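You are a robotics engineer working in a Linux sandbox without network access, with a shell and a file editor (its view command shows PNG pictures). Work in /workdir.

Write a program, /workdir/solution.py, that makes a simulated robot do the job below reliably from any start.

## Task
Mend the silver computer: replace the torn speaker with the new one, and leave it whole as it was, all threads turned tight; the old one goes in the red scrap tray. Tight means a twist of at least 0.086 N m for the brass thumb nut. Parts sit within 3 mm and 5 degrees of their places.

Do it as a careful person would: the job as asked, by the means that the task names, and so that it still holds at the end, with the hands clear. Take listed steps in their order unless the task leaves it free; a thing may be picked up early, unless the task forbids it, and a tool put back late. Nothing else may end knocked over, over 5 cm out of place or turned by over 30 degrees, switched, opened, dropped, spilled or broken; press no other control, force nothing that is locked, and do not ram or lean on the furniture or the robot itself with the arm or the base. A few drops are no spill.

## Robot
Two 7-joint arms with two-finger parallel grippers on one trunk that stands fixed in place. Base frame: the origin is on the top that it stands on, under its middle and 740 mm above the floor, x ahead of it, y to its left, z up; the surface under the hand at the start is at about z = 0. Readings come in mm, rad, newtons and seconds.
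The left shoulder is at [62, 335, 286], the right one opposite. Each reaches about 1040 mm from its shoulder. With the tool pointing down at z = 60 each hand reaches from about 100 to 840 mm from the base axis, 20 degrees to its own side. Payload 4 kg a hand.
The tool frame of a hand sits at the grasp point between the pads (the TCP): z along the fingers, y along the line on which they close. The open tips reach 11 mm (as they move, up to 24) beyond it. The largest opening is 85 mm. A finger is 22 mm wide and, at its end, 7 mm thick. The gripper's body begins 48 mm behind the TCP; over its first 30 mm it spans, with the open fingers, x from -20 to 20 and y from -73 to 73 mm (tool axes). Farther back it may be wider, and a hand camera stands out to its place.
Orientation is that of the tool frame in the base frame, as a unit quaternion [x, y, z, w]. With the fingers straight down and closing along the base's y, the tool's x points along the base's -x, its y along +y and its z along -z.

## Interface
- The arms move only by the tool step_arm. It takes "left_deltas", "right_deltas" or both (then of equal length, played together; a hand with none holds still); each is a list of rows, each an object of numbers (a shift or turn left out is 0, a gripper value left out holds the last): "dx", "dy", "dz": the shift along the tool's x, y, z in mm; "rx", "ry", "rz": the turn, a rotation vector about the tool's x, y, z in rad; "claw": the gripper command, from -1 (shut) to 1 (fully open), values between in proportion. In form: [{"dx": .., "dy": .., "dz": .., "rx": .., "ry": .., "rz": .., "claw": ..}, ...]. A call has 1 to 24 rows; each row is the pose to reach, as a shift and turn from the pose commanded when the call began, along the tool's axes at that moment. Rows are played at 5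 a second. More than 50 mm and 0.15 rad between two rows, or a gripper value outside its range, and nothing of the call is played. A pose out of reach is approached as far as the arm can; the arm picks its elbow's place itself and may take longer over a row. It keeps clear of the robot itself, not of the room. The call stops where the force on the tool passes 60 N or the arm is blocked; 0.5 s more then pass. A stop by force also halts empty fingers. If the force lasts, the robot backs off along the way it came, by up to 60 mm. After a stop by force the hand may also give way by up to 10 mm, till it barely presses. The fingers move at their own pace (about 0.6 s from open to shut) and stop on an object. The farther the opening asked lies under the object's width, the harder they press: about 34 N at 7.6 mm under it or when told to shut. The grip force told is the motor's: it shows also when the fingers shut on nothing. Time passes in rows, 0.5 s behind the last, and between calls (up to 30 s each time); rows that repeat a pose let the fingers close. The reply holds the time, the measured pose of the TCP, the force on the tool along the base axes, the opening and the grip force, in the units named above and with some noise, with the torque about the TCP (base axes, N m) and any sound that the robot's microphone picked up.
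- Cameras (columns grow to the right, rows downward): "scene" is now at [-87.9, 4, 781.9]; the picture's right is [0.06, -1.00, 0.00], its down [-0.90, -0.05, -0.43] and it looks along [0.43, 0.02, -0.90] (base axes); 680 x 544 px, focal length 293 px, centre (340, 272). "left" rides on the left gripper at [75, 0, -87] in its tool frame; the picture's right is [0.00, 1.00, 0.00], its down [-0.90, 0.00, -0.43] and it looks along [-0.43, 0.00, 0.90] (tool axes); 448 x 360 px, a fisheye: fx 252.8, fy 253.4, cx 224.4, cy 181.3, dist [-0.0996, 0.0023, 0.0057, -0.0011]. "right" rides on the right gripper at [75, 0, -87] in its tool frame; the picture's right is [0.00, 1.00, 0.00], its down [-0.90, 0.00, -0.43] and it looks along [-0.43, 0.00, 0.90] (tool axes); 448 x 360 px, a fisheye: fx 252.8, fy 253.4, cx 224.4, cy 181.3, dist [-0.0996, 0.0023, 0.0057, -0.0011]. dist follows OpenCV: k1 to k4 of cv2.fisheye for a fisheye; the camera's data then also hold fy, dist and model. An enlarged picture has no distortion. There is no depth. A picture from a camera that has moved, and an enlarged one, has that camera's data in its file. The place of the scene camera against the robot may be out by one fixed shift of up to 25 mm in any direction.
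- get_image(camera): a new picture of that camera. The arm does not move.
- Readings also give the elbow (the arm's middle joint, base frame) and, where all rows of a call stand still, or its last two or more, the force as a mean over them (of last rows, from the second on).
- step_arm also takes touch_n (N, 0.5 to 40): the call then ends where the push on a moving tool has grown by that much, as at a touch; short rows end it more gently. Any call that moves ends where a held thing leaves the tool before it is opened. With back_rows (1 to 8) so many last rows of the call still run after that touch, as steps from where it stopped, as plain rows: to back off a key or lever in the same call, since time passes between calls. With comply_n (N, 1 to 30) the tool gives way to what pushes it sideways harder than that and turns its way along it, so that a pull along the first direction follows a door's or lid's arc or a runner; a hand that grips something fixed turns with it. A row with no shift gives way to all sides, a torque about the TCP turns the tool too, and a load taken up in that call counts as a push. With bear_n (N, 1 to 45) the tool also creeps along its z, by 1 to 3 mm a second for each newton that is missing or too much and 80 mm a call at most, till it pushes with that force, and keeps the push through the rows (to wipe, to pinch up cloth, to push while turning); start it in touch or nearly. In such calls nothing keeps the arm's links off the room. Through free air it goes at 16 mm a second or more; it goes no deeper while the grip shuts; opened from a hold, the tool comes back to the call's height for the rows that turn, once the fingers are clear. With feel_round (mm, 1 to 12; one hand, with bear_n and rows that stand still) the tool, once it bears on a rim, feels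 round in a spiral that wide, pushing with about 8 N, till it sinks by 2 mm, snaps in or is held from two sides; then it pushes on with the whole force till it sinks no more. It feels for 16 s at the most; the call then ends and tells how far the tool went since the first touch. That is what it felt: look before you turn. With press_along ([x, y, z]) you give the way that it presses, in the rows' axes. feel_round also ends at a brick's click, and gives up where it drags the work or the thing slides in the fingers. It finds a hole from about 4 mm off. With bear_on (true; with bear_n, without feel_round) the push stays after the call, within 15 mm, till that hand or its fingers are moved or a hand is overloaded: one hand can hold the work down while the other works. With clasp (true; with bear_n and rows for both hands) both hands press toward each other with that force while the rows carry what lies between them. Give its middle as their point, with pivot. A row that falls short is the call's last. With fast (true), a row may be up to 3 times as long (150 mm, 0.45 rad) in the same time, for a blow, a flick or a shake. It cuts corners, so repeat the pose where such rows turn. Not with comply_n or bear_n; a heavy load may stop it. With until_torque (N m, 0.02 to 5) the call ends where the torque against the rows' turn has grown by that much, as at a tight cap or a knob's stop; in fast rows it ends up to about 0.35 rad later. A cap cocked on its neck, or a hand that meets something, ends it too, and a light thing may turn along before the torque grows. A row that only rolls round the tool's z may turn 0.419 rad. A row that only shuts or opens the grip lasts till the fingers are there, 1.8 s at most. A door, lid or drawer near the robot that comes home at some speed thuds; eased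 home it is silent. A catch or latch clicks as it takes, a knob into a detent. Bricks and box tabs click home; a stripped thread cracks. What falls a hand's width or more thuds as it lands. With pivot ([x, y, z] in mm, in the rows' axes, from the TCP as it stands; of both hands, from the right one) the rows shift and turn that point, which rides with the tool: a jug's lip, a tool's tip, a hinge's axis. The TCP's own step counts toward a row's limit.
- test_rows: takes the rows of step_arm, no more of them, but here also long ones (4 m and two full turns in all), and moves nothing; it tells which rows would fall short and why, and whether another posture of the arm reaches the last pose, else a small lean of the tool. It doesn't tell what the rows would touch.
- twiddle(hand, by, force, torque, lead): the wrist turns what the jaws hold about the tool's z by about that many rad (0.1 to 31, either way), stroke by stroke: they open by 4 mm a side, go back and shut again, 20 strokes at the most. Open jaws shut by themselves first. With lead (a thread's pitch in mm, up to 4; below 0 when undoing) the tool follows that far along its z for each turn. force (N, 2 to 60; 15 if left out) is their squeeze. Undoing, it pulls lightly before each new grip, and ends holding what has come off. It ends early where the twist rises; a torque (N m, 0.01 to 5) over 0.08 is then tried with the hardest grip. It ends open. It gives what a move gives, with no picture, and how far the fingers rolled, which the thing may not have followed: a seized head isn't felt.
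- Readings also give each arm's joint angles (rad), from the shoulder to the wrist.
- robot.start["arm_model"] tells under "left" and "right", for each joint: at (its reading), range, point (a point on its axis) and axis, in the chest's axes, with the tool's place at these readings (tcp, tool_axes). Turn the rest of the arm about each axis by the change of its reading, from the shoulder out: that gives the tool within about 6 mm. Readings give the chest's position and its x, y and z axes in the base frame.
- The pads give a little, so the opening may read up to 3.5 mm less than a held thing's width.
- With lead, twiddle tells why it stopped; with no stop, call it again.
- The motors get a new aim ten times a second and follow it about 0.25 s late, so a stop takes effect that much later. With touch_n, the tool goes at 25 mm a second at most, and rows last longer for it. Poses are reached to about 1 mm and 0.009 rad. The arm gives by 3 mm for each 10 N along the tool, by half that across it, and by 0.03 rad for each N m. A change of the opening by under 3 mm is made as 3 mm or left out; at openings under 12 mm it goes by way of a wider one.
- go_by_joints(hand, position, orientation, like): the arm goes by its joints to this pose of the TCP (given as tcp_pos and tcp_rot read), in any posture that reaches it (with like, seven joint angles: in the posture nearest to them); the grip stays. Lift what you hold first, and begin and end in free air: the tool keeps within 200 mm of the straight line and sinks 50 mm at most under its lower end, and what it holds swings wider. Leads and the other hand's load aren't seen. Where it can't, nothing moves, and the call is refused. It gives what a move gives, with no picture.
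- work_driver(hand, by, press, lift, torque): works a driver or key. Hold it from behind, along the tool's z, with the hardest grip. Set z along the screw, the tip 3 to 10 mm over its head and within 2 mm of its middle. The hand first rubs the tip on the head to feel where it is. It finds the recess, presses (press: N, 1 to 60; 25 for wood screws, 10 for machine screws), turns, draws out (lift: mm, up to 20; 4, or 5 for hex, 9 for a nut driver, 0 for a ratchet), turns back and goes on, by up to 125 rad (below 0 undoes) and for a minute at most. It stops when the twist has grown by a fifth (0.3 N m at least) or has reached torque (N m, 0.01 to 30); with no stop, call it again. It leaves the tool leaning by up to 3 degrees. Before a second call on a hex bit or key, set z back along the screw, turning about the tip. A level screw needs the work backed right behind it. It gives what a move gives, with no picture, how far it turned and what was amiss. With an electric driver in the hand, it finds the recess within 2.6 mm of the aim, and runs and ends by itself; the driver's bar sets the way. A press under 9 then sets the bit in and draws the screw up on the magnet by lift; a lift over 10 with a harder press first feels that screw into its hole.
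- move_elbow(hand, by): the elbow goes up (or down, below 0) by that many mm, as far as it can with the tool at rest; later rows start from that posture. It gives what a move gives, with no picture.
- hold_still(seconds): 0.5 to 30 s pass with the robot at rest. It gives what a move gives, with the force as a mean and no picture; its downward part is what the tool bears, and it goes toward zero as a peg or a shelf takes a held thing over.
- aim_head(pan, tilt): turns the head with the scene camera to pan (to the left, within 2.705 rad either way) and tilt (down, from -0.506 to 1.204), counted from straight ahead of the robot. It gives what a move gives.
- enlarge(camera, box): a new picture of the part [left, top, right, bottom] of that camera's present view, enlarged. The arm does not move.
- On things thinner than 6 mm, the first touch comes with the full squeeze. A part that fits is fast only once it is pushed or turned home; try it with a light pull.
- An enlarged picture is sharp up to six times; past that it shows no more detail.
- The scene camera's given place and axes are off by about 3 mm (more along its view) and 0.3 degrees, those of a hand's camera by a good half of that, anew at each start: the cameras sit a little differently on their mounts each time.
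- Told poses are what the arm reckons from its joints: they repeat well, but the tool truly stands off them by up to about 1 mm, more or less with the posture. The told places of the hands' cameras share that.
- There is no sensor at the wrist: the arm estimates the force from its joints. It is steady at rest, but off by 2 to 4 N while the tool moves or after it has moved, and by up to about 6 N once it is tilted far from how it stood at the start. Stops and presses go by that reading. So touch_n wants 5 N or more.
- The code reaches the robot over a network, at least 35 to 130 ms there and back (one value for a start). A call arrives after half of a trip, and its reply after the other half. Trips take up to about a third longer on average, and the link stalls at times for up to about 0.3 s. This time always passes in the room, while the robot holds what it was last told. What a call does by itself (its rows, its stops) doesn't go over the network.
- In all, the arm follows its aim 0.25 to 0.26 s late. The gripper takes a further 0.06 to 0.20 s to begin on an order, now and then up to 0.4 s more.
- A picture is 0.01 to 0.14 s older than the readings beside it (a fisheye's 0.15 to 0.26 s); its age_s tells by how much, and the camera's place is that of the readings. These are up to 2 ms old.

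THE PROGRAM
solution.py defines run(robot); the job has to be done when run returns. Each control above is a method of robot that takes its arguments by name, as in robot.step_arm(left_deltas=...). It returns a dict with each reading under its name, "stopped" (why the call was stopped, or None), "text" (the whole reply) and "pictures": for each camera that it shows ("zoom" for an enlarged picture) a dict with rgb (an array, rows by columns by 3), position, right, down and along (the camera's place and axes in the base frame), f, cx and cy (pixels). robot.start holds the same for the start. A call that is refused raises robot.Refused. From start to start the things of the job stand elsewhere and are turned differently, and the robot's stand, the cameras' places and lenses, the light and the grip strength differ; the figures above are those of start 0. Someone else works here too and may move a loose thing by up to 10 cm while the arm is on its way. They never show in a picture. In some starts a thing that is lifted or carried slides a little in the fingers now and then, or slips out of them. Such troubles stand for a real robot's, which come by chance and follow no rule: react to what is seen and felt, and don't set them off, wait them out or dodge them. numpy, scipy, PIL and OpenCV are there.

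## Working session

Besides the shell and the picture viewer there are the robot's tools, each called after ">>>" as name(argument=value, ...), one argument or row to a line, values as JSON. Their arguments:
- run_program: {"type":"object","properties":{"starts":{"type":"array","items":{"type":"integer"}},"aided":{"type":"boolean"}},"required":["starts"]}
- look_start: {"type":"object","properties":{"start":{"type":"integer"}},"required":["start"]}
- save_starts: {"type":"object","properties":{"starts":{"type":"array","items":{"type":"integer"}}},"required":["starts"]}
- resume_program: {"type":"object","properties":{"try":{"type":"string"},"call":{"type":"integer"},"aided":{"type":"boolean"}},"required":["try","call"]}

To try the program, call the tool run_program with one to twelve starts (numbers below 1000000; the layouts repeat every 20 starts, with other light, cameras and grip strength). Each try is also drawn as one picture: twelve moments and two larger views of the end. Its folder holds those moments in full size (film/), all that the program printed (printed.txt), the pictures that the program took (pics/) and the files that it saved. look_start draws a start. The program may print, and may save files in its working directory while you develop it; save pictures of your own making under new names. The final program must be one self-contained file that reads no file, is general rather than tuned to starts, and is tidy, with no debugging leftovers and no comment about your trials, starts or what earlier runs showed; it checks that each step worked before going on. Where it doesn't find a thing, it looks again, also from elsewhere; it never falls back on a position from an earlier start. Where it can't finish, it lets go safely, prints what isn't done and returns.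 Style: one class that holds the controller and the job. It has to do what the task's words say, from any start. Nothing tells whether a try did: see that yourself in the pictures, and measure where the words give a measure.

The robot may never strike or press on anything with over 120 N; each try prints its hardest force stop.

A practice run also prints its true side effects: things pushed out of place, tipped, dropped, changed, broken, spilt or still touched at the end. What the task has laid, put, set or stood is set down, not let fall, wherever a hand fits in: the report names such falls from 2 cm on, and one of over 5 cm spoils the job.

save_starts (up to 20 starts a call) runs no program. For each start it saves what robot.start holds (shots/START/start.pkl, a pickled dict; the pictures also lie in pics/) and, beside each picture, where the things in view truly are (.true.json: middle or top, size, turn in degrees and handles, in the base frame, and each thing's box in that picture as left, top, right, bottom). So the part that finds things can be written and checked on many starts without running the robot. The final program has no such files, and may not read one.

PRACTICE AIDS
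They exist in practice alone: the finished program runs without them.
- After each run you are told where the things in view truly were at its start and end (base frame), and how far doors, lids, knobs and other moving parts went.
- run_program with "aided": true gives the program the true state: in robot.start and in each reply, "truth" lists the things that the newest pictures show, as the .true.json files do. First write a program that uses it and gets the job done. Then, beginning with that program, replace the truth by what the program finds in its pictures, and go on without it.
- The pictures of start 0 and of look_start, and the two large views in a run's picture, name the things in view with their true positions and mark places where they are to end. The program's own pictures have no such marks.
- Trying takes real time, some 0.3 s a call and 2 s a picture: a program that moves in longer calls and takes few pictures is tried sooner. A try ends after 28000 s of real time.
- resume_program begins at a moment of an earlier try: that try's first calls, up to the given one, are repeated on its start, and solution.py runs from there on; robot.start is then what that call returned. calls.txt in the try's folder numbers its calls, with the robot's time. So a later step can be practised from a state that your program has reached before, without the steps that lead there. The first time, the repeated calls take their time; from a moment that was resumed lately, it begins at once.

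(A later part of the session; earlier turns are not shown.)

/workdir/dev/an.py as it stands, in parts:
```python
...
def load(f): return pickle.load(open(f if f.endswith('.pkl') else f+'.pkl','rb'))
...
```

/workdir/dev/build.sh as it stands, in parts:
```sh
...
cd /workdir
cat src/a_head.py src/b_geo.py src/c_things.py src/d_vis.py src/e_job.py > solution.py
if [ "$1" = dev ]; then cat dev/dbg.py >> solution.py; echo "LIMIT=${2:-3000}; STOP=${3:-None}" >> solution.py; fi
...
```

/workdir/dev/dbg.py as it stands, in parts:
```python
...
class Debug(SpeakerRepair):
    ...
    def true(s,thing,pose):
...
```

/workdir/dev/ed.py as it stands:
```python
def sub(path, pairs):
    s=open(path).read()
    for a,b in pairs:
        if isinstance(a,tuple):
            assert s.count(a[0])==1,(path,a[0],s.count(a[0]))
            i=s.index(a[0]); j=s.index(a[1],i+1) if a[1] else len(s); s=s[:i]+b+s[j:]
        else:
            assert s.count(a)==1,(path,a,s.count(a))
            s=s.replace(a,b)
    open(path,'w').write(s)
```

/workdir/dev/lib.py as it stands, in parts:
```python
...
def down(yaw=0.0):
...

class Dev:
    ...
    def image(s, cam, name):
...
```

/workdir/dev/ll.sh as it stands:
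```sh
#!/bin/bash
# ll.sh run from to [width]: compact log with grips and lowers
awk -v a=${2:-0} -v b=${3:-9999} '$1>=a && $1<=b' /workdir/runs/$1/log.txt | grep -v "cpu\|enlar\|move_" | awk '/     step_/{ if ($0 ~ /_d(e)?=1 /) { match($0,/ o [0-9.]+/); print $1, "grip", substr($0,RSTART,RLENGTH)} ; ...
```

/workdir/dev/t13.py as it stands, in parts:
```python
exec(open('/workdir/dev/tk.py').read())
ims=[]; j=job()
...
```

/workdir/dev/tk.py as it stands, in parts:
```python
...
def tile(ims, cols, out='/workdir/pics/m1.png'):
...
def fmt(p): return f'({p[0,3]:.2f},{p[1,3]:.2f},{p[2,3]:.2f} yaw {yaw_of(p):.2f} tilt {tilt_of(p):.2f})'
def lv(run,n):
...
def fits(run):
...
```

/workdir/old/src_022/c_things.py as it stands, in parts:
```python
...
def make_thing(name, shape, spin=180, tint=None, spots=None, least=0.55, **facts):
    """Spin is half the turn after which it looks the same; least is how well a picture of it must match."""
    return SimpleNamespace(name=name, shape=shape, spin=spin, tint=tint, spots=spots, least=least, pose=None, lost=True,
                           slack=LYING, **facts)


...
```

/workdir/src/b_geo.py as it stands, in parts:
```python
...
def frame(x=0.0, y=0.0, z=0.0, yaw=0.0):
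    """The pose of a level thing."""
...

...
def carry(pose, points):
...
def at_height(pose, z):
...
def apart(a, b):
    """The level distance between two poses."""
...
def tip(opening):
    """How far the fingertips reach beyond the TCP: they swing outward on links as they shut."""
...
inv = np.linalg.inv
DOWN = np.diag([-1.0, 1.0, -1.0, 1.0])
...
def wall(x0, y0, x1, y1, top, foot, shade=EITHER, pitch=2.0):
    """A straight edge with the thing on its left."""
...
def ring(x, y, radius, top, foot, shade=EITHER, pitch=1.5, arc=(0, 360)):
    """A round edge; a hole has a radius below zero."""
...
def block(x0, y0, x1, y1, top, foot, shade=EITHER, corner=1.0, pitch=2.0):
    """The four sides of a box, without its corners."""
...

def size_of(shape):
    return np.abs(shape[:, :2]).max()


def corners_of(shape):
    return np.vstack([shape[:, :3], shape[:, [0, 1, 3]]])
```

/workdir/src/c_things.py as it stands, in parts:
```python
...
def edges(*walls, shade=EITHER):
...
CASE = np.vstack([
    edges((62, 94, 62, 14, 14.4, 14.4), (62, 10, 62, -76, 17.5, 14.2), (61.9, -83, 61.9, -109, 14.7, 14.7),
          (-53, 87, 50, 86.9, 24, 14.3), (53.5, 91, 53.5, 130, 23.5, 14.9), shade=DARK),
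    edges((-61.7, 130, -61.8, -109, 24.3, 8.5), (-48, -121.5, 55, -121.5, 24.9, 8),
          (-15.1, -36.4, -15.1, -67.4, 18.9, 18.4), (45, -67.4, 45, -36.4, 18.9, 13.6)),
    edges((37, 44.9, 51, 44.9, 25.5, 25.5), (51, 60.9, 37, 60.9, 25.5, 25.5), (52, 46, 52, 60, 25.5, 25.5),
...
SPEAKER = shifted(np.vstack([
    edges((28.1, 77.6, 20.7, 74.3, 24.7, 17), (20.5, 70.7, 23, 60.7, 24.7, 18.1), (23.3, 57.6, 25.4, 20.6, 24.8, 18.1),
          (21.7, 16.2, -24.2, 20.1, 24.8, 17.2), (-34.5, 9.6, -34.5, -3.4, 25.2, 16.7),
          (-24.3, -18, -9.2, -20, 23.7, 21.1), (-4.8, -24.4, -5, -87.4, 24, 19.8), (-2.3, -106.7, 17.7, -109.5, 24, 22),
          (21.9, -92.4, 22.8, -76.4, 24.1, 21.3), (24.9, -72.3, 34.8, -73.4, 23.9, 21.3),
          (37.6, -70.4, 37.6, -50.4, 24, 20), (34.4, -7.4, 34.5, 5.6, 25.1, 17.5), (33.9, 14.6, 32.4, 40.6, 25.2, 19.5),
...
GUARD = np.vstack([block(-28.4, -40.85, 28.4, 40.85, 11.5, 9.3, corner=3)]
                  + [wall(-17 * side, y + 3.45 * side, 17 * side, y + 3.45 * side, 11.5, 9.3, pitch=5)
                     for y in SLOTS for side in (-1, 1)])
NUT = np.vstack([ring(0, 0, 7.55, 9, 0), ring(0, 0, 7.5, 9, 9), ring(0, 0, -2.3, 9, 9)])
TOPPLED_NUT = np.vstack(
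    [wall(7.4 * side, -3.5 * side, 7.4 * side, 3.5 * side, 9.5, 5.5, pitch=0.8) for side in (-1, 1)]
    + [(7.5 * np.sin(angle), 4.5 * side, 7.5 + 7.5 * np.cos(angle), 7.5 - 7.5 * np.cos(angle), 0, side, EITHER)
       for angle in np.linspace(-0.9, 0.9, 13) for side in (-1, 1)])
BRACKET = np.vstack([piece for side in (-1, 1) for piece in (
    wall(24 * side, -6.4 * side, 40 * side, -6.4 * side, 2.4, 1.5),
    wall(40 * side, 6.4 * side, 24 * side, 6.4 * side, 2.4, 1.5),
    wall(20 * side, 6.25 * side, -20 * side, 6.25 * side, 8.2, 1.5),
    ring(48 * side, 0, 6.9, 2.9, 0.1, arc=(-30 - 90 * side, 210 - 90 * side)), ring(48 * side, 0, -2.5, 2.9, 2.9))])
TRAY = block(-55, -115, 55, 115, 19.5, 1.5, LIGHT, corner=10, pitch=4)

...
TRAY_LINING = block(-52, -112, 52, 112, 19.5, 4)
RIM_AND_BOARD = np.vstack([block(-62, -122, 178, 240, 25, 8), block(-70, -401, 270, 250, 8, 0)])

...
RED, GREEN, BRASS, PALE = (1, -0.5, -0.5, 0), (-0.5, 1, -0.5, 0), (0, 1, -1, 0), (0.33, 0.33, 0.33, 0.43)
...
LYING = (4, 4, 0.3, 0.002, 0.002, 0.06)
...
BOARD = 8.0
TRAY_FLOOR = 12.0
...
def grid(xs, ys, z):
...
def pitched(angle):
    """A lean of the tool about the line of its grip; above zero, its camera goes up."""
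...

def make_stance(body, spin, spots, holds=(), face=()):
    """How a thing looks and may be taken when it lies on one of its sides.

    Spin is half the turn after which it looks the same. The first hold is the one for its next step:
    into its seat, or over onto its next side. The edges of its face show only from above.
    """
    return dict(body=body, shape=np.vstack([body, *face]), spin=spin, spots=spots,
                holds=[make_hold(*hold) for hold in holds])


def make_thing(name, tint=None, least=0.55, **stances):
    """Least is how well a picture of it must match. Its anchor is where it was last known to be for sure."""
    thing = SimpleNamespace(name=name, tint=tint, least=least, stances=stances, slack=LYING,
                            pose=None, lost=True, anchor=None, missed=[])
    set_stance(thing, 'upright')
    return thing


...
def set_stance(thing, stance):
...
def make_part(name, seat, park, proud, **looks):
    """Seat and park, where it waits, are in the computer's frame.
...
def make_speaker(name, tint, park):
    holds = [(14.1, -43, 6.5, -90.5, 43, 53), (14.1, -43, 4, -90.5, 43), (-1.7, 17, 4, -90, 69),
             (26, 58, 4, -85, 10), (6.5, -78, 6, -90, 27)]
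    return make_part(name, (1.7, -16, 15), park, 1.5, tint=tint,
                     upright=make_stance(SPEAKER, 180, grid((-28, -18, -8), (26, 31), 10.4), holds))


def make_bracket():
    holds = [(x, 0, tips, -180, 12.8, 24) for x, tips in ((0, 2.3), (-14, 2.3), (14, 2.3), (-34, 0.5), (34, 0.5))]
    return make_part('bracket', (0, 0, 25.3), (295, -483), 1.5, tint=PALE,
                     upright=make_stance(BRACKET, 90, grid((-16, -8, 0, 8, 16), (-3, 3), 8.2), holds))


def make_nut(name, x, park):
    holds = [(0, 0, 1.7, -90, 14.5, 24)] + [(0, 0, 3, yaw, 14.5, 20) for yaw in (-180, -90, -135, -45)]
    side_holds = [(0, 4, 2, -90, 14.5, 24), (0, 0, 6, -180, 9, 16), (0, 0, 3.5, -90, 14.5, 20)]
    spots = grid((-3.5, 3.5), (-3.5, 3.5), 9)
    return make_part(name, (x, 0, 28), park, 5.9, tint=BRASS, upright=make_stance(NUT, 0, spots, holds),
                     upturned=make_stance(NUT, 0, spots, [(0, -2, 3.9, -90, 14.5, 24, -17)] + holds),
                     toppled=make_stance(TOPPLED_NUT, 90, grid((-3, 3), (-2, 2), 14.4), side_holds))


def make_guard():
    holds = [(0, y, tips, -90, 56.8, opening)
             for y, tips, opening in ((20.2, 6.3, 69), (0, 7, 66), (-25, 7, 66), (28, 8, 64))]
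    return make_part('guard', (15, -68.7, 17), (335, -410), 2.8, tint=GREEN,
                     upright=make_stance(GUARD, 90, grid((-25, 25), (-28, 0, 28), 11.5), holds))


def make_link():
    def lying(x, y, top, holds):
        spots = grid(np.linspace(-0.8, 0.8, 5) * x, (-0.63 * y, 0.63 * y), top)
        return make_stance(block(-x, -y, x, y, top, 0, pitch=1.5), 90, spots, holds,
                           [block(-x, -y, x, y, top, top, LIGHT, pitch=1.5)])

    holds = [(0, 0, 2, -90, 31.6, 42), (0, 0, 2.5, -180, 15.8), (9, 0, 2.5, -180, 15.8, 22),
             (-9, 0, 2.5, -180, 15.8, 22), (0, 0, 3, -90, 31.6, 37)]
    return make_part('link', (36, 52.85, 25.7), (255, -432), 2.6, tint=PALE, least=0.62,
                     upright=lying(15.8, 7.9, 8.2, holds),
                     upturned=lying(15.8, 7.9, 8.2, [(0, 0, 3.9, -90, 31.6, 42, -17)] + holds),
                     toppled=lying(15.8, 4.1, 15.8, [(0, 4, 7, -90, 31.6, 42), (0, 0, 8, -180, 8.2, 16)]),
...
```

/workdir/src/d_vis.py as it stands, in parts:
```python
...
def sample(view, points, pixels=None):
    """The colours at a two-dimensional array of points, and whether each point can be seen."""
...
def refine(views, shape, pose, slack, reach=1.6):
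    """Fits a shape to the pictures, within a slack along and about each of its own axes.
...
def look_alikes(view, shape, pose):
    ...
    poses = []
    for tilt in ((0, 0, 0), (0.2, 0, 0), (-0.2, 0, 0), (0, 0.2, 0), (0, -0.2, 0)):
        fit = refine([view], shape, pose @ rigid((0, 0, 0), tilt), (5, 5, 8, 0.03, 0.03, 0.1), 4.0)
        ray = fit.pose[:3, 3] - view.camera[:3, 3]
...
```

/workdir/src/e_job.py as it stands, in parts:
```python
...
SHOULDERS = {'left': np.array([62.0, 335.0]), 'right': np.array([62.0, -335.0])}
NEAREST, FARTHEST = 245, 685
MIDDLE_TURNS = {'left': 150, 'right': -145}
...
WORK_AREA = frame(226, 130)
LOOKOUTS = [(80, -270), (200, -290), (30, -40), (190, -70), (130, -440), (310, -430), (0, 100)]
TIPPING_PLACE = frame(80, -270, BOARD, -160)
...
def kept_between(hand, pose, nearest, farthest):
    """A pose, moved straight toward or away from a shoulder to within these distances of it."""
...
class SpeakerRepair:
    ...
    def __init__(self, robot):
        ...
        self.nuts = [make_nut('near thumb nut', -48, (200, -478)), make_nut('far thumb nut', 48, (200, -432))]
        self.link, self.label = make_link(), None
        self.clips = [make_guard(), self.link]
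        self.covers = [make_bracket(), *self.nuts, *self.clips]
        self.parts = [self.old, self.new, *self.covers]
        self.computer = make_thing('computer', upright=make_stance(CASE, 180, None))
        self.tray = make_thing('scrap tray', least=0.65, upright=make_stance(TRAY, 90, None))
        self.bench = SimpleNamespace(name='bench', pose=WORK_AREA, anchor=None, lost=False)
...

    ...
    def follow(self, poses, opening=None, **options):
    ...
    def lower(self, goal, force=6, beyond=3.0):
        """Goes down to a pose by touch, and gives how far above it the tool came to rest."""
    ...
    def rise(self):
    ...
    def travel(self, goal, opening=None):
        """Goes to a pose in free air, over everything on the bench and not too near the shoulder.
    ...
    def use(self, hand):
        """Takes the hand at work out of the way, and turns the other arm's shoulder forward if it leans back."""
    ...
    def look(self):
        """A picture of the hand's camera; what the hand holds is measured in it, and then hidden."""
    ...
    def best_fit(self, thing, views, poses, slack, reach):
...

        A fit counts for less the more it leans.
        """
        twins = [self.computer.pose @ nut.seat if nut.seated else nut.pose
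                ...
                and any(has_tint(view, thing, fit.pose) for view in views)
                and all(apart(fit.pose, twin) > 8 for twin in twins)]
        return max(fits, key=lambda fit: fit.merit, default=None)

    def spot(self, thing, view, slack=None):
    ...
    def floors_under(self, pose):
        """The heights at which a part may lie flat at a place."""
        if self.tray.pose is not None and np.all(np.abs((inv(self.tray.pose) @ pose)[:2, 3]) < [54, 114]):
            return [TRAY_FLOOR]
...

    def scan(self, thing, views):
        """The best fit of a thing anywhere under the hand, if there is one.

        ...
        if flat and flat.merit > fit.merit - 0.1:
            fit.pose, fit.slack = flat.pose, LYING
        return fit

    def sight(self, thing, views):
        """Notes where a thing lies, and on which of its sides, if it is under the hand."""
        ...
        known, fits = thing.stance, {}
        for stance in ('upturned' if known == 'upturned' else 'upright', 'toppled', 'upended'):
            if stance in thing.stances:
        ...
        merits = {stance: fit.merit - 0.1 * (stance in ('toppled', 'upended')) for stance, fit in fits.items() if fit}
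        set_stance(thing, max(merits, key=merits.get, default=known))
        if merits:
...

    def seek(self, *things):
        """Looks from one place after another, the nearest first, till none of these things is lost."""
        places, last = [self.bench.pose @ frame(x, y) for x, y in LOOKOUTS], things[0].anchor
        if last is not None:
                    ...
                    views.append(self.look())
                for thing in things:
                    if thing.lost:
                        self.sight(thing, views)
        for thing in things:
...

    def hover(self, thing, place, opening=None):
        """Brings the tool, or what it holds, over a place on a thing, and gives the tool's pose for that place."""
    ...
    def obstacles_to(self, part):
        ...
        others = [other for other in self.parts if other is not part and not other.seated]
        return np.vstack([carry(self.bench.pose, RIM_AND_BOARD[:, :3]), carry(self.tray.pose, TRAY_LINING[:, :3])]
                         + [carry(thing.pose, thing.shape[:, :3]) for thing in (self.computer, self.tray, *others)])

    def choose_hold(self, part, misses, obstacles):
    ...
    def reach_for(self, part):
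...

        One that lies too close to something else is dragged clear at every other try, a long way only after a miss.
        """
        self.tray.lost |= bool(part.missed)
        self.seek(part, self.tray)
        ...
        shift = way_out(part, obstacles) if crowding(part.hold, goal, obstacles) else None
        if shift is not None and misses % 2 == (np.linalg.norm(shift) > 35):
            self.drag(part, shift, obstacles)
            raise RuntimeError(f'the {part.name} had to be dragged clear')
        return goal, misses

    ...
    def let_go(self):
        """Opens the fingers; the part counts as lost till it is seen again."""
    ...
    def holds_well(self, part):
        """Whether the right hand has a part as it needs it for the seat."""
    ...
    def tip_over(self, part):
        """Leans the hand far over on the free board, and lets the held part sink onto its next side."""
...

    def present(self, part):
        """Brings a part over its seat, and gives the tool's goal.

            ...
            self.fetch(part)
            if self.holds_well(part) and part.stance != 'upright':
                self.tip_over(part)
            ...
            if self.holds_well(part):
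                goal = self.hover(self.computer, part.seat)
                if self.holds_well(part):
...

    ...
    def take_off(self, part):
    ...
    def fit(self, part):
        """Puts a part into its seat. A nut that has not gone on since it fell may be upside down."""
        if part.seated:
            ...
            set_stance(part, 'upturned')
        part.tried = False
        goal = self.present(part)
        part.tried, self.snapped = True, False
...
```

View /workdir/pics/m1.png

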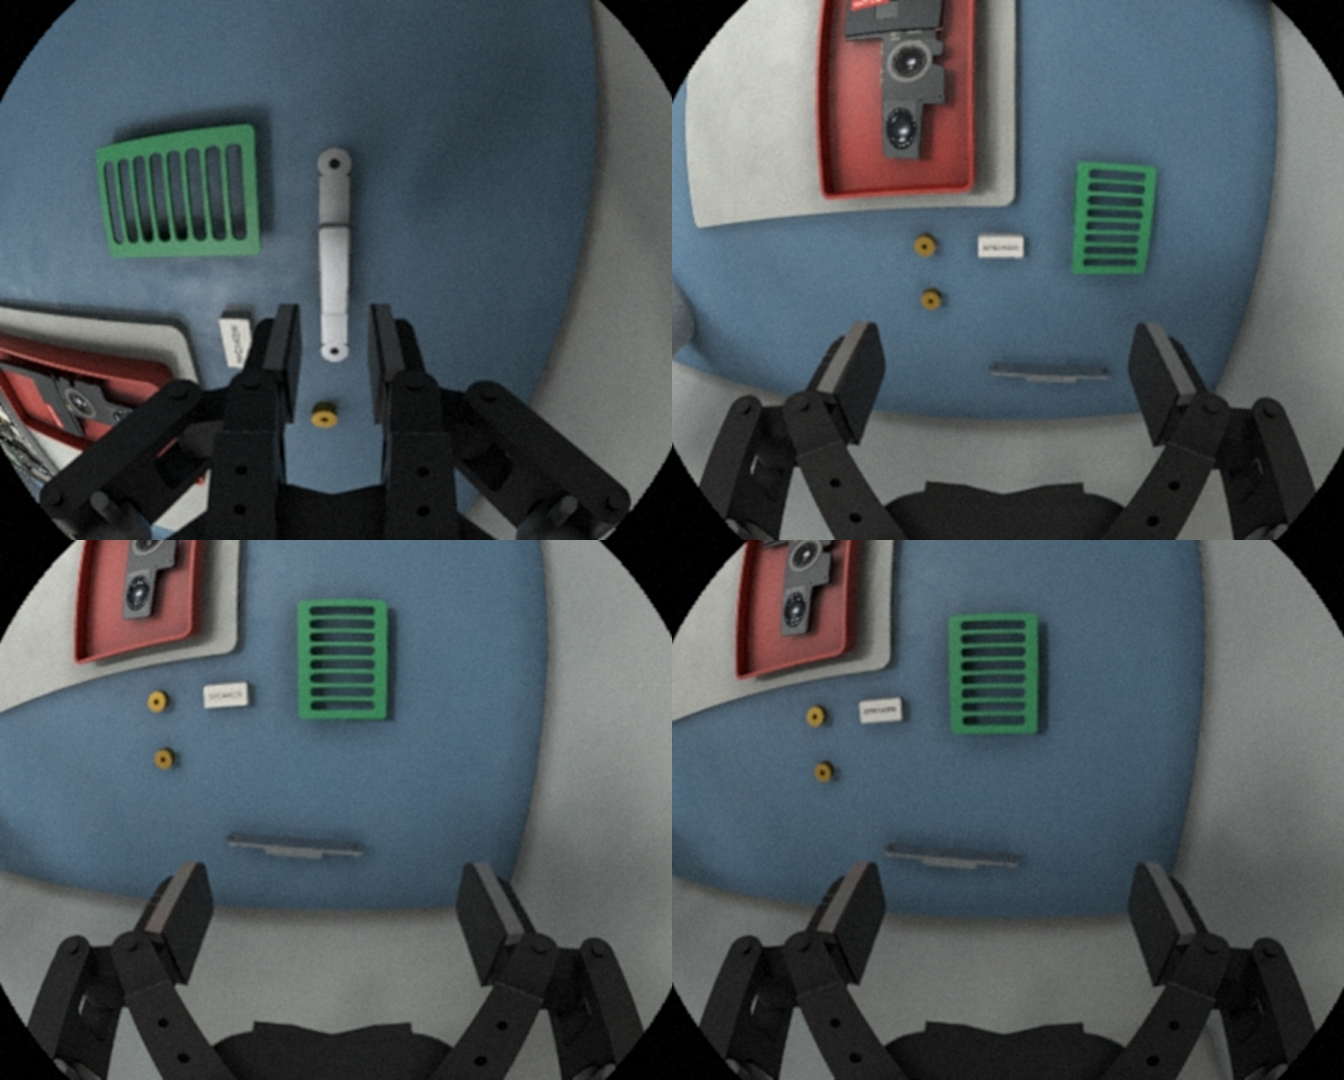

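```bash
cd /workdir; grep -n "guard" runs/027_start81/log.txt | grep "tilt 180" | cut -c1-200 | head -12; cat dev/e17.py | head -60
```

```text
99:  82  148.9 v20 sight guard (523.9,-210.9,-10.0 y-11.6 t2.1) seen 1.00 match 0.90 TRUE (524.0,-211.0,0.0 y-11.0 t0.0) tilt 180 ERR 0.1 0.3 -10.0 -0.6
103:  84  157.8 v21 spot guard (524.4,-210.9,-10.4 y-12.4 t1.6) seen 1.00 match 0.82 TRUE (524.0,-211.0,0.0 y-11.0 t0.0) tilt 180 ERR 0.6 0.2 -10.4 -1.4
131: 111  199.9 v23 sight guard (524.8,-212.6,-9.4 y-12.9 t0.6) seen 1.00 match 0.88 TRUE (524.0,-213.0,0.0 y-13.0 t0.0) tilt 180 ERR 0.8 0.5 -9.4 0.1
135: 113  208.6 v24 spot guard (525.2,-212.1,-10.1 y-14.2 t0.5) seen 1.00 match 0.76 TRUE (524.0,-213.0,0.0 y-13.0 t0.0) tilt 180 ERR 1.3 0.9 -10.1 -1.2
145: 122  223.3 v26 sight guard (552.9,-297.4,-7.9 y-12.2 t1.0) seen 1.00 match 0.82 TRUE (553.0,-298.0,0.0 y-12.0 t0.0) tilt 180 ERR -0.1 0.5 -7.9 -0.2
149: 124  233.3 v27 spot guard (554.2,-297.2,-8.3 y-14.3 t1.1) seen 1.00 match 0.76 TRUE (553.0,-298.0,0.0 y-12.0 t0.0) tilt 180 ERR 1.2 0.7 -8.3 -2.3
165: 137  256.1 v29 spot guard NOT FOUND TRUE (536.0,-282.0,0.0 y-0.0 t0.0) tilt 180 ERR -0.1 1.6 0.0 0.2
169: 141  260.0 v31 sight guard (535.5,-281.7,-10.0 y-0.4 t1.2) seen 1.00 match 0.81 TRUE (536.0,-282.0,0.0 y-0.0 t0.0) tilt 180 ERR -0.6 0.4 -10.0 -0.4
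173: 143  270.2 v32 spot guard (535.6,-281.4,-8.1 y-0.2 t1.0) seen 1.00 match 0.70 TRUE (536.0,-282.0,0.0 y-0.0 t0.0) tilt 180 ERR -0.5 0.6 -8.1 -0.2
181: 150  282.5 v33 load guard (536.2,-279.4,44.7 y0.1 t1.0) seen 0.79 match 0.89 TRUE (536.0,-281.0,53.0 y1.0 t0.0) tilt 180 ERR 0.2 1.5 -8.3 -0.9
188: 155  292.0 v34 spot guard NOT FOUND TRUE (535.0,-282.0,0.0 y-0.0 t0.0) tilt 180 ERR 0.8 2.2 -0.0 0.1
192: 159  296.0 v36 sight guard (535.4,-281.1,-10.0 y0.2 t0.7) seen 1.00 match 0.86 TRUE (535.0,-282.0,0.0 y-0.0 t0.0) tilt 180 ERR 0.4 0.8 -10.0 0.2

def exp(d):
    link,guard,nut=d.clips[1],d.clips[0],d.nuts[1]
    fails=[0]
    def go(step,*a):
        fails[0]=0
        def counted(*b):
            try: step(*b)
            except (RuntimeError,d.robot.Refused):
                fails[0]+=1
                if fails[0]>8: raise SystemExit
                raise
        counted.__name__=step.__name__
        if not d.attempt(counted,*a): raise SystemExit
    def put(part,x,y,yaw):
        def plant(part):
            d.fetch(part); r=d.rng.uniform
            g=d.hover(d.bench,frame(x+r(-1,1),y+r(-1,1),28.5,yaw+r(-4,4))); d.plumb(g,touch_n=8); d.let_go(); part.fallen=True; d.rise()
        go(plant,part); go(d.take_off,part)
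    go(d.survey); go(d.seek,d.tray,d.new)
    put(link,150+d.rng.uniform(0,20),-139,d.rng.choice([-15,10]))
    put(guard,185-52+31,-230,0)
    put(nut,121,-200,0)
    put(nut,185+42,-271+102,0)
    put(link,185-52+18,-271+102,0)
    go(d.clear_hands); print('finished')
```

```bash
cd /workdir; rm -f pics/m1.png; python3 - <<'E'
import pickle,cv2,numpy as np
t=[]
for r,n in (('027_start81',20),('027_start81',21),('027_start81',29),('027_start81',33)):
    v=pickle.load(open(f'runs/{r}/v{n:03d}.pkl','rb')); im=v['picture']['rgb'][...,::-1]; im=(255*(im/255.)**0.7).astype(np.uint8); t.append(cv2.resize(im,None,fx=1.5,fy=1.5,interpolation=cv2.INTER_CUBIC))
cv2.imwrite('pics/m1.png',np.vstack([np.hstack(t[:2]),np.hstack(t[2:])]))
E
dev/ll.sh 027_start81 80 160 130
```

```text
82 v20 sight guard (523.9,-210.9,-10.0 y-11.6 t2.1) 1.00 0.90 T(524.0,-211.0) tilt 180 ERR 0.1 0.3 -10.0 -0.6
82   hold right (0.0,20.2,25.8 y-90.0 t0.0) 56.8 misses 0 crowd 0
84 v21 spot guard (524.4,-210.9,-10.4 y-12.4 t1.6) 1.00 0.82 T(524.0,-211.0) tilt 180 ERR 0.6 0.2 -10.4 -1.4
86   lower gap 2.2 off [0.7 0.5]
87 grip  o 57.4
90 grip  o 68.8
91 grip  o 57.4
94 grip  o 68.8
95 grip  o 57.4
98 grip  o 68.8
99 grip  o 57.4
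102 grip  o 68.8
103 grip  o 57.4
106 grip  o 68.8
106 !!!!! ('the guard does not come away')
111 v23 sight guard (524.8,-212.6,-9.4 y-12.9 t0.6) 1.00 0.88 T(524.0,-213.0) tilt 180 ERR 0.8 0.5 -9.4 0.1
111   hold right (0.0,0.0,26.5 y-90.0 t0.0) 56.8 misses 1 crowd 0
113 v24 spot guard (525.2,-212.1,-10.1 y-14.2 t0.5) 1.00 0.76 T(524.0,-213.0) tilt 180 ERR 1.3 0.9 -10.1 -1.2
115   lower gap 1.1 off [0.5 0. ]
116 grip  o 0.0
117 grip  o 66.2
117 !!!!! ('the fingers did not close on the guard')
122 v26 sight guard (552.9,-297.4,-7.9 y-12.2 t1.0) 1.00 0.82 T(553.0,-298.0) tilt 180 ERR -0.1 0.5 -7.9 -0.2
122   hold right (0.0,20.2,25.8 y-90.0 t0.0) 56.8 misses 0 crowd 0
124 v27 spot guard (554.2,-297.2,-8.3 y-14.3 t1.1) 1.00 0.76 T(553.0,-298.0) tilt 180 ERR 1.2 0.7 -8.3 -2.3
127   lower gap -0.0 off [ 0.1 -0.1]
128 grip  o 57.4
132 v28 load guard (535.5,-279.7,44.5 y0.2 t0.2) 0.79 0.81 T(535.0,-281.0) tilt 179 ERR 0.5 1.3 -8.5 -0.8
132       in hand [0.1 0.2 2.5] [ 0.1  0.1 -0.5]
134   lower gap -5.7 off [ 0.6 -0.2]
135 grip  o 69.2
137 v29 spot guard NOT FOUND T(536.0,-282.0) tilt 180 ERR -0.1 1.6 0.0 0.2
137 !!!!! ('the guard is not where it was')
141 v31 sight guard (535.5,-281.7,-10.0 y-0.4 t1.2) 1.00 0.81 T(536.0,-282.0) tilt 180 ERR -0.6 0.4 -10.0 -0.4
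141   hold right (0.0,20.2,25.8 y-90.0 t0.0) 56.8 misses 0 crowd 0
143 v32 spot guard (535.6,-281.4,-8.1 y-0.2 t1.0) 1.00 0.70 T(536.0,-282.0) tilt 180 ERR -0.5 0.6 -8.1 -0.2
145   lower gap -0.4 off [-0.3  0. ]
146 grip  o 57.4
150 v33 load guard (536.2,-279.4,44.7 y0.1 t1.0) 0.79 0.89 T(536.0,-281.0) tilt 180 ERR 0.2 1.5 -8.3 -0.9
150       in hand [0.8 0.3 2.2] [ 0.3  1.  -0.4]
152   lower gap -5.8 off [0.4 0.1]
153 grip  o 68.8
155 v34 spot guard NOT FOUND T(535.0,-282.0) tilt 180 ERR 0.8 2.2 -0.0 0.1
155 !!!!! ('the guard is not where it was')
159 v36 sight guard (535.4,-281.1,-10.0 y0.2 t0.7) 1.00 0.86 T(535.0,-282.0) tilt 180 ERR 0.4 0.8 -10.0 0.2
159   hold right (0.0,20.2,25.8 y-90.0 t0.0) 56.8 misses 0 crowd 0
```

View /workdir/pics/m1.png

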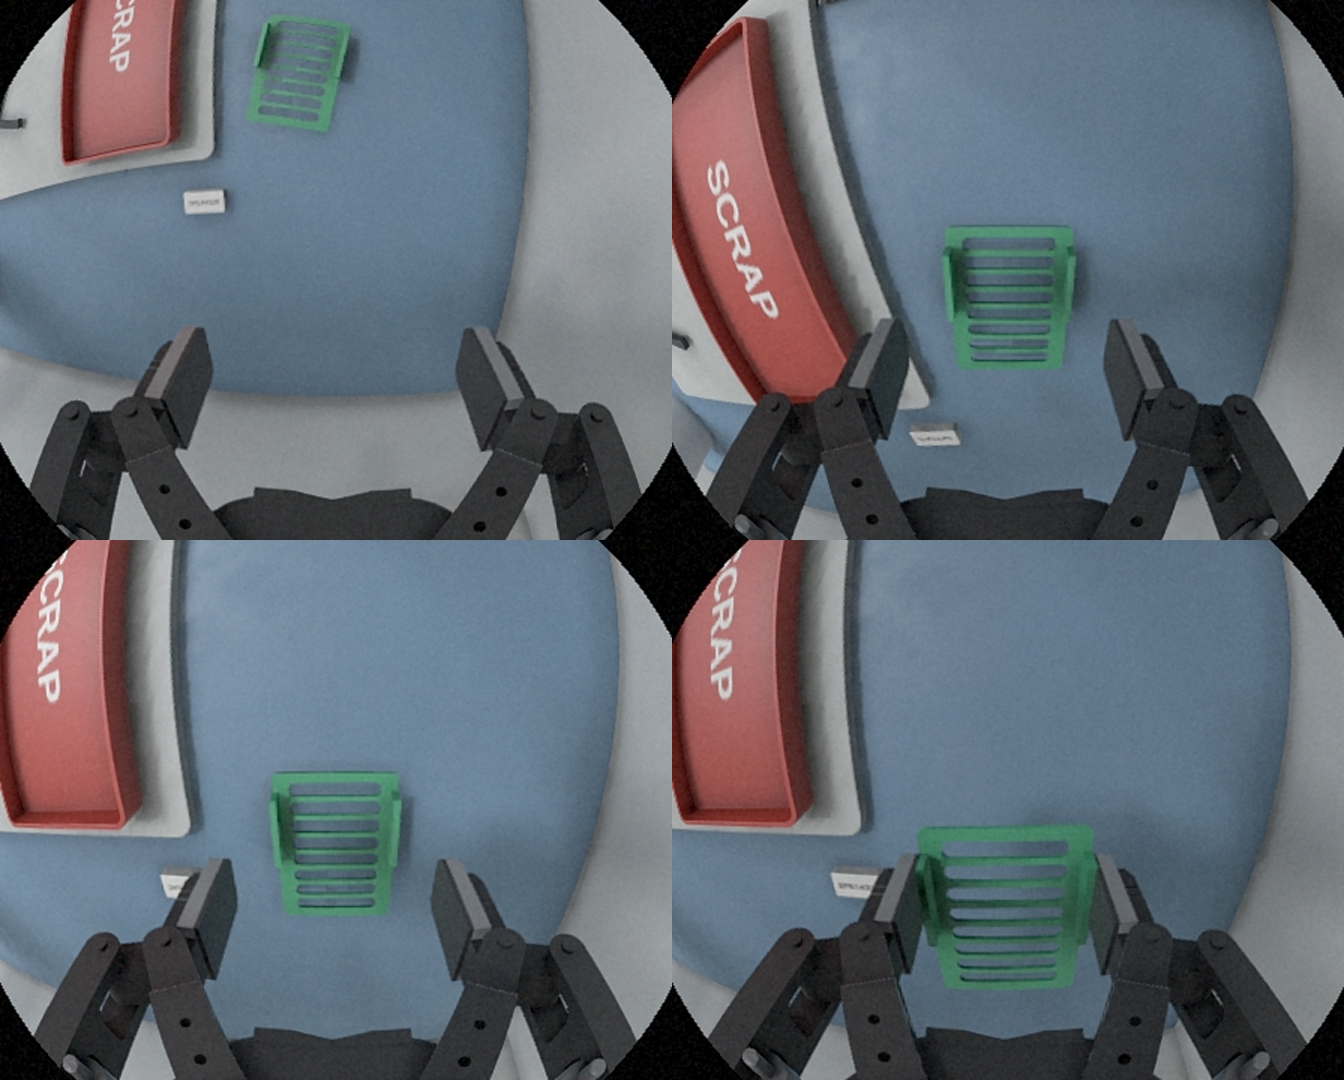

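```bash
cd /workdir; grep -h -o '"name": "repair work board"[^}]*' shots/6/pics/*scene.true.json shots/6/*.json 2>/dev/null | head -2; python3 - <<'E'
import json,glob
for f in glob.glob('/workdir/shots/6/**/*.true.json',recursive=True):
    d=json.load(open(f)); d=d if isinstance(d,list) else d.get('things',d)
    for t in d:
        if 'board' in t['name'] or 'leaflet' in t['name']: print(t)
    break
E
rm -f pics/m1.png; python3 - <<'E'
exec(open('/workdir/dev/tk.py').read())
ims=[]
for n,pose in ((29,frame(535.5,-281.5,0,0)),(21,frame(524.2,-210.9,0,-11.8))):
    v=lv('027_start81',n)
    sh=GUARD.copy(); sh[:,2],sh[:,3]=11.5-GUARD[:,3],11.5-GUARD[:,2]
    f=refine([v],sh,pose,LYING,2.0); print(fmt(f.pose),f.match)
    # rectify at z=11.5
    x,y=np.meshgrid(np.linspace(-45,45,541),np.linspace(50,-50,601))
    im=sample(v,carry(f.pose,np.dstack([x,y,np.full_like(x,11.5)])),v.picture['rgb'].astype(np.float32))[0]
    im=(255*(im/255.)**0.8).astype(np.uint8)
    for k in range(-40,50,10): cv2.line(im,(0,300-6*k),(25,300-6*k),(255,0,0)); cv2.putText(im,str(k),(28,304-6*k),0,0.4,(255,0,0)); cv2.line(im,(270+6*k,0),(270+6*k,15),(255,0,0))
    ims.append(im)
tile(ims,2)
E
```

```text
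"name": "repair work board", "centre": [351.0, 159.0, 4.0], "size": [860.0, 330.0, 8.0], "yaw": -90.0, "tilt": 0, "foot_top_z": [0.0, 8.0], "box": [137, 185, 449, 300]
{'name': 'speaker leaflet', 'centre': [617.0, 170.0, 133.0], 'size': [420.0, 193.0, 265.0], 'yaw': -90.0, 'tilt': 0, 'foot_top_z': [0.0, 265.0], 'box': [216, 75, 376, 195]}
{'name': 'repair work board', 'centre': [351.0, 159.0, 4.0], 'size': [860.0, 330.0, 8.0], 'yaw': -90.0, 'tilt': 0, 'foot_top_z': [0.0, 8.0], 'box': [137, 185, 449, 300]}
(536.58,-280.98,0.08 yaw -1.57 tilt 0.02) 0.8319327731092437
(525.10,-210.45,0.01 yaw -13.19 tilt 0.01) 0.7773109243697479
```

View /workdir/pics/m1.png

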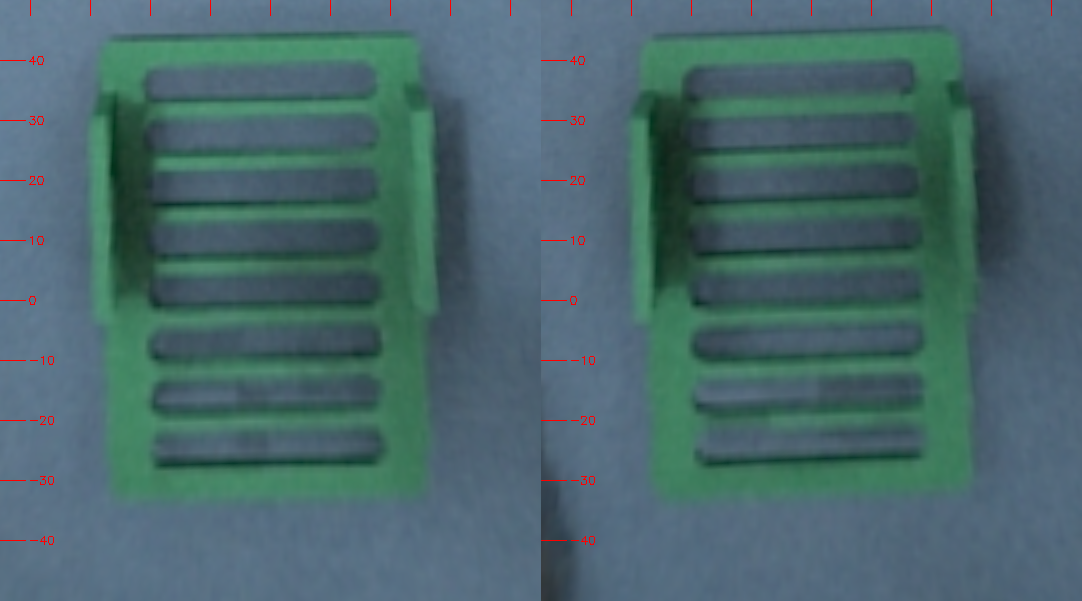

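```bash
cd /workdir; python3 - <<'E'
exec(open('dev/ed.py').read())
sub('src/b_geo.py',[('''def size_of(shape):''','''def upside_down(shape, height):
    """A shape of this height, turned onto its top; it has to be its own mirror image."""
    return np.column_stack([shape[:, :2], height - shape[:, [3, 2]], shape[:, 4:]])


def size_of(shape):''')])
sub('src/c_things.py',[
('''NUT = np.vstack([ring(0, 0, 7.55''','''SKIRTS = np.vstack([wall(x, 14 - 17 * side, x, 14 + 17 * side, 11.5, foot)
                    for side in (-1, 1) for x, foot in ((28.4 * side, 0), (-25.4 * side, 11.5))])
UPTURNED_GUARD = np.vstack([upside_down(GUARD, 11.5)[np.any(np.abs(GUARD[:, :2] - [0, 14]) * [1, -1] < [28, -17], axis=1)],
                            SKIRTS])
NUT = np.vstack([ring(0, 0, 7.55'''),
('''TRAY = block(''','''TOPPLED_BRACKET = np.vstack([
    edges((40, 2.5, -40, 2.5, 13.3, 0.5), (-20, -4.2, 20, -4.2, 13.3, 0.5), (-40, 1.6, -25, 1.6, 13.3, 0.5),
          (25, 1.6, 40, 1.6, 13.3, 0.5)),
    *(wall(x * side, y - half * side, x * side, y + half * side, top, 13.8 - top, pitch=0.8)
      for side in (-1, 1) for x, y, half, top in ((22, -1.8, 2, 13.3), (54.9, 2.5, 1.2, 6.9)))])
TRAY = block('''),
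('''RIM_AND_BOARD = np.vstack([block(-62, -122, 178, 240, 25, 8), block(-70, -401, 270, 250, 8, 0)])''',
 '''RIM = block(-62, -122, 178, 240, 25, 8)
BOARD_EDGE = block(-67, -401, 267, 459, 8, 0)'''),
('''def make_stance(body, spin, spots, holds=(), face=()):''','''def make_stance(body, spin, tint=None, spots=None, holds=(), face=()):'''),
('''spin=spin, spots=spots,''','''spin=spin, tint=tint, spots=spots,'''),
('''def make_thing(name, tint=None, least=0.55, **stances):
    """Least is how well a picture of it must match. Its anchor is where it was last known to be for sure."""
    thing = SimpleNamespace(name=name, tint=tint, least=least, stances=stances, slack=LYING,''',
'''def make_thing(name, least=0.55, two_faced=False, **stances):
    """Least is how well a picture of it must match; one that is two-faced has the same edges upside down.

    Its anchor is where it was last known to be for sure.
    """
    thing = SimpleNamespace(name=name, least=least, two_faced=two_faced, stances=stances, slack=LYING,'''),
('''park, 1.5, tint=tint,
                     upright=make_stance(SPEAKER, 180, grid(''','''park, 1.5,
                     upright=make_stance(SPEAKER, 180, tint, grid('''),
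(('''    return make_part('bracket',''','''def make_nut'''),'''    return make_part(
        'bracket', (0, 0, 25.3), (335, -405), 1.5,
        upright=make_stance(BRACKET, 90, PALE, grid((-16, -8, 0, 8, 16), (-3, 3), 8.2), holds),
        upturned=make_stance(upside_down(BRACKET, 8.2), 90, PALE, grid((-32, -16, 0, 16, 32), (-3, 3), 6.7),
                             [(8, 0, 3.6, -180, 12.8, 24, -17)] + holds[:3]),
        toppled=make_stance(TOPPLED_BRACKET, 180, None, grid((0,), (0,), 13.3), [(0, -0.8, 6, -180, 6.7)] * 2))


'''),
(('''    return make_part(name, (x, 0, 28)''','''def make_guard'''),'''    return make_part(name, (x, 0, 28), park, 5.9, two_faced=True, upright=make_stance(NUT, 0, BRASS, spots, holds),
                     upturned=make_stance(NUT, 0, BRASS, spots, [(0, -2, 3.9, -90, 14.5, 24, -17)] + holds),
                     toppled=make_stance(TOPPLED_NUT, 90, BRASS, grid((-3, 3), (-2, 2), 14.4), side_holds))


'''),
(('''    return make_part('guard',''','''def make_link'''),'''    upturned_holds = [(0, 14, 3.9, -90, 56.8, 69, -17), (0, 14, 2, -90, 56.8, 66)]
    return make_part(
        'guard', (15, -68.7, 17), (325, -480), 2.8,
        upright=make_stance(GUARD, 90, GREEN, grid((-25, 25), (-28, 0, 28), 11.5), holds),
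        upturned=make_stance(UPTURNED_GUARD, 180, GREEN, grid((-23, 23), (-28, 0, 28), 2.2), upturned_holds))


'''),
('''pitch=1.5), 90, spots, holds,''','''pitch=1.5), 90, PALE, spots, holds,'''),
('''2.6, tint=PALE, least=0.62,''','''2.6, least=0.62, two_faced=True,'''),
])
sub('src/b_geo.py',[('''def corners_of(shape):''','''def beyond(shape, point):
    """How far a point lies outside the rectangle around a shape; inside, it is below zero."""
    return max(*(shape[:, :2].min(axis=0) - point[:2]), *(point[:2] - shape[:, :2].max(axis=0)))


def corners_of(shape):''')])
sub('src/d_vis.py',[('''    for tilt in ((0, 0, 0), (0.2, 0, 0), (-0.2, 0, 0), (0, 0.2, 0), (0, -0.2, 0)):
''','''    for tilt in [np.zeros(3)] + [angle * axis for angle in (-0.45, -0.2, 0.2, 0.45) for axis in np.eye(3)[:2]]:
''')])
sub('src/e_job.py',[
('NEAREST, FARTHEST = 245, 685','NEAREST, FARTHEST, LEFTMOST = 245, 685, 250'),
('(310, -430), (0, 100)]','(310, -430), (30, 40)]'),
("make_stance(CASE, 180, None)","make_stance(CASE, 180)"),
("make_stance(TRAY, 90, None)","make_stance(TRAY, 90)"),
('''        self.link, self.label = make_link(), None
        self.clips = [make_guard(), self.link]
        self.covers = [make_bracket(), *self.nuts, *self.clips]
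''','''        self.bracket, self.guard, self.link, self.label = make_bracket(), make_guard(), make_link(), None
        self.clips = [self.guard, self.link]
        self.covers = [self.bracket, *self.nuts, *self.clips]
'''),
(('''        if self.tray.pose is not None and np.all''','''    def scan('''),'''        if self.tray.pose is not None and beyond(TRAY, (inv(self.tray.pose) @ pose)[:2, 3]) < 0:
            return [TRAY_FLOOR]
        place = (inv(self.bench.pose) @ pose)[:2, 3]
        return [0] * (beyond(BOARD_EDGE, place) > -10) + [BOARD] * (beyond(BOARD_EDGE, place) < 10 < beyond(RIM, place))

'''),
('''        A fit counts for less the more it leans.
''','''        A fit counts for less the more it leans, and for nothing if it has a part sunk into what it lies on.
'''),
('''                and all(apart(fit.pose, twin) > 8 for twin in twins)]
''','''                and all(apart(fit.pose, twin) > 8 for twin in twins)
                and (thing not in self.parts or fit.pose[2, 3] > min(self.floors_under(fit.pose), default=BOARD) - 5.5)]
'''),
('''            fit.pose, fit.slack = flat.pose, LYING
''','''            fit.pose, fit.slack, fit.merit = flat.pose, LYING, fit.merit + 0.15
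'''),
(('''        for stance in ('upturned' if known''','''        set_stance(thing, max(merits'''),'''        twin = thing.two_faced and ('upright' if known == 'upturned' else 'upturned')
        stances = [stance for stance in thing.stances if stance != twin]
        for stance in stances:
            set_stance(thing, stance)
            fits[stance] = self.scan(thing, views)
        merits = {stance: fit.merit - 0.1 * (stance != stances[0]) for stance, fit in fits.items() if fit}
'''),
(('''        places, last = [self.bench.pose''','''        for thing in things:
            if thing.lost:
                thing.missed = []'''),'''        places = [self.bench.pose @ frame(x, y) for x, y in LOOKOUTS]
        rightmost = min(place[1, 3] for place in places)
        places += [frame(thing.anchor[0, 3], max(thing.anchor[1, 3] - 20, rightmost))
                   for thing in things if thing.lost and thing.anchor is not None]
        while places and (lost := [thing for thing in things if thing.lost]):
            if lost[0].anchor is not None:
                places.sort(key=lambda place: apart(place, lost[0].anchor))
            if self.load is None:
                self.use('right')
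            (x, y), views = places.pop(0)[:2, 3], []
            for aside in (-35, 35):
                goal = frame(x + aside, min(y, LEFTMOST - 35) - aside, 170, -90) @ DOWN
                self.travel(kept_between(self.hand, goal, NEAREST, FARTHEST), None if self.load else 85)
                views.append(self.look())
            for thing in lost:
                self.sight(thing, views)
'''),
('''        return np.vstack([carry(self.bench.pose, RIM_AND_BOARD[:, :3]), carry(self.tray.pose, TRAY_LINING[:, :3])]
                         + [carry(thing.pose, thing.shape[:, :3]) for thing in (self.computer, self.tray, *others)])
''','''        shapes = [(self.bench.pose, RIM), (self.bench.pose, BOARD_EDGE), (self.tray.pose, TRAY_LINING)]
        shapes += [(thing.pose, thing.shape) for thing in (self.computer, self.tray, *others)]
        return np.vstack([carry(pose, shape[:, :3]) for pose, shape in shapes])
'''),
('''a long way only after a miss.
''','''a long way only after a miss.
        A bracket on its edge is dragged onto its feet.
'''),
('''        if shift is not None and misses % 2''','''        if part is self.bracket and part.stance == 'toppled':
            shift = 14 * part.pose[:2, 1]
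        if shift is not None and misses % 2'''),
("had to be dragged clear","had to be dragged first"),
('''    def present(self, part):''','''    def turn_over(self, part):
        """Stands a long part on its far end, and leads it over that end: it turns between the pads."""
        place = self.bench.pose @ TIPPING_PLACE
        length = -carry(part.held, part.shape[:, :3])[:, 0].min()
        goal = place @ frame(0, 40, length, -90) @ DOWN @ pitched(72) @ frame(z=-tip(part.hold.width))
        self.travel(at_height(goal, 125))
        if abs(self.lower(goal, beyond=18)) > 15:
            raise RuntimeError(f'there is no room to turn the {part.name} over')
        arc = [length * np.array([0, np.cos(angle), np.sin(angle) - 1]) for angle in np.radians(range(94, 156, 4))]
        self.follow([frame(*(place[:3, :3] @ step)) @ self.aim for step in arc], touch_n=30)
        self.let_go()
        set_stance(part, 'upright')
        part.pose = part.anchor = place @ frame(yaw=180)
        self.rise()

    def present(self, part):'''),
(('''            if self.holds_well(part) and part.stance != 'upright':''','''                goal = self.hover(self.computer, part.seat)'''),'''            if self.holds_well(part) and part.stance != 'upright' and part.two_faced:
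                self.tip_over(part)
                continue
            if self.holds_well(part) and part.stance == 'upturned':
                self.turn_over(part)
                continue
            if self.holds_well(part) and part.stance == 'upright':
'''),
(('''        """Puts a part into its seat. A nut''','''        part.tried = False
        goal'''),'''        """Puts a part into its seat. One that has not gone in since it fell may lie otherwise than it seems to."""
        if part.seated:
            return
        if part.fallen and part.tried:
            part.tried = False
            if part in self.nuts:
                set_stance(part, 'upturned')
            elif part is self.guard:
                self.take_off(part)
                part.pose = part.anchor = part.pose @ frame(yaw=180)
'''),
])
E
awk 'length>120 {print FILENAME": "$0}' src/*; grep -n "def fit" -A22 src/e_job.py; cat dev/t9.py
```

```text
src/c_things.py: UPTURNED_GUARD = np.vstack([upside_down(GUARD, 11.5)[np.any(np.abs(GUARD[:, :2] - [0, 14]) * [1, -1] < [28, -17], axis=1)],
704:    def fit(self, part):
705-        """Puts a part into its seat. One that has not gone in since it fell may lie otherwise than it seems to."""
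706-        if part.seated:
707-            return
708-        if part.fallen and part.tried:
709-            part.tried = False
710-            if part in self.nuts:
711-                set_stance(part, 'upturned')
712-            elif part is self.guard:
713-                self.take_off(part)
714-                part.pose = part.anchor = part.pose @ frame(yaw=180)
715-        part.tried = False
716-        goal = self.present(part)
717-        part.tried, self.snapped = True, False
718-        for count, (x, y) in enumerate(((0, 0), (0, 0.9), (0, -0.9), (0.9, 0), (-0.9, 0))):
719-            if self.lower(frame(x, y) @ goal, 8) < part.proud + 0.6 * count:
720-                break
721-            self.plumb(raised(self.aim, 4), 4)
722-        else:
723-            self.park(part)
724-            raise RuntimeError(f'the {part.name} does not go into its seat')
725-        if part in self.nuts:
726-            self.start_thread(part)
exec(open('/workdir/dev/tk.py').read())
# replay the recorded two-view sightings with the present code
from multiprocessing import Pool
NAMES={'torn speaker':'torn speaker','new speaker':'new speaker','bracket':'speaker bracket','near thumb nut':'brass thumb nut','far thumb nut':'brass thumb nut','guard':'green speaker guard','link':'white speaker link','computer':'silver computer','scrap tray':'red scrap tray'}
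def one(a):
    run,f=a
    J=job(); T={t.name:t for t in [J.computer,J.tray,*J.parts]}
    th=T[f['name']]
    for q in J.parts: J.mark(q,q.name in f['seated'])
    for n,p in f['poses'].items(): T[n].pose=p
    th.pose=f['before']; th.lost=True
    vs=[lv(run,f['n']-1),lv(run,f['n'])]
    t=time.time(); r=J.sight(th,vs)
    tr=[(q['centre'],q['tilt'],q['foot_top_z']) for q in (vs[1].truth or vs[0].truth or []) if q['name']==NAMES[th.name] and 'centre' in q and th in J.parts]
    if r and tr: tr=[min(tr,key=lambda q:np.hypot(*(np.array(q[0][:2])-th.pose[:2,3])))]
    s=lambda p:f'({p[0,3]:.0f},{p[1,3]:.0f},{p[2,3]:.1f} y{yaw_of(p):.0f} t{tilt_of(p):.0f})'
    return f"{run[:3]}_{run[9:]} v{f['n']} {f['name']} old {f['fit'] and s(f['fit']['pose'])} new {r and th.stance+s(th.pose)+f' m{r.match:.2f} w{r.worst:.2f}'} {tr} {time.time()-t:.0f}s"
only=[a[1:] for a in sys.argv[1:] if a[0]=='=']
jobs=[(run,f) for run in sys.argv[1:] if run[0]!='=' for f in fits(run) if f['kind']=='sight' and (not only or any(o in f['name'] for o in only))]
cv2.setNumThreads(1)
with Pool(2) as p:
    for l in p.imap(one,jobs): print(l)
```

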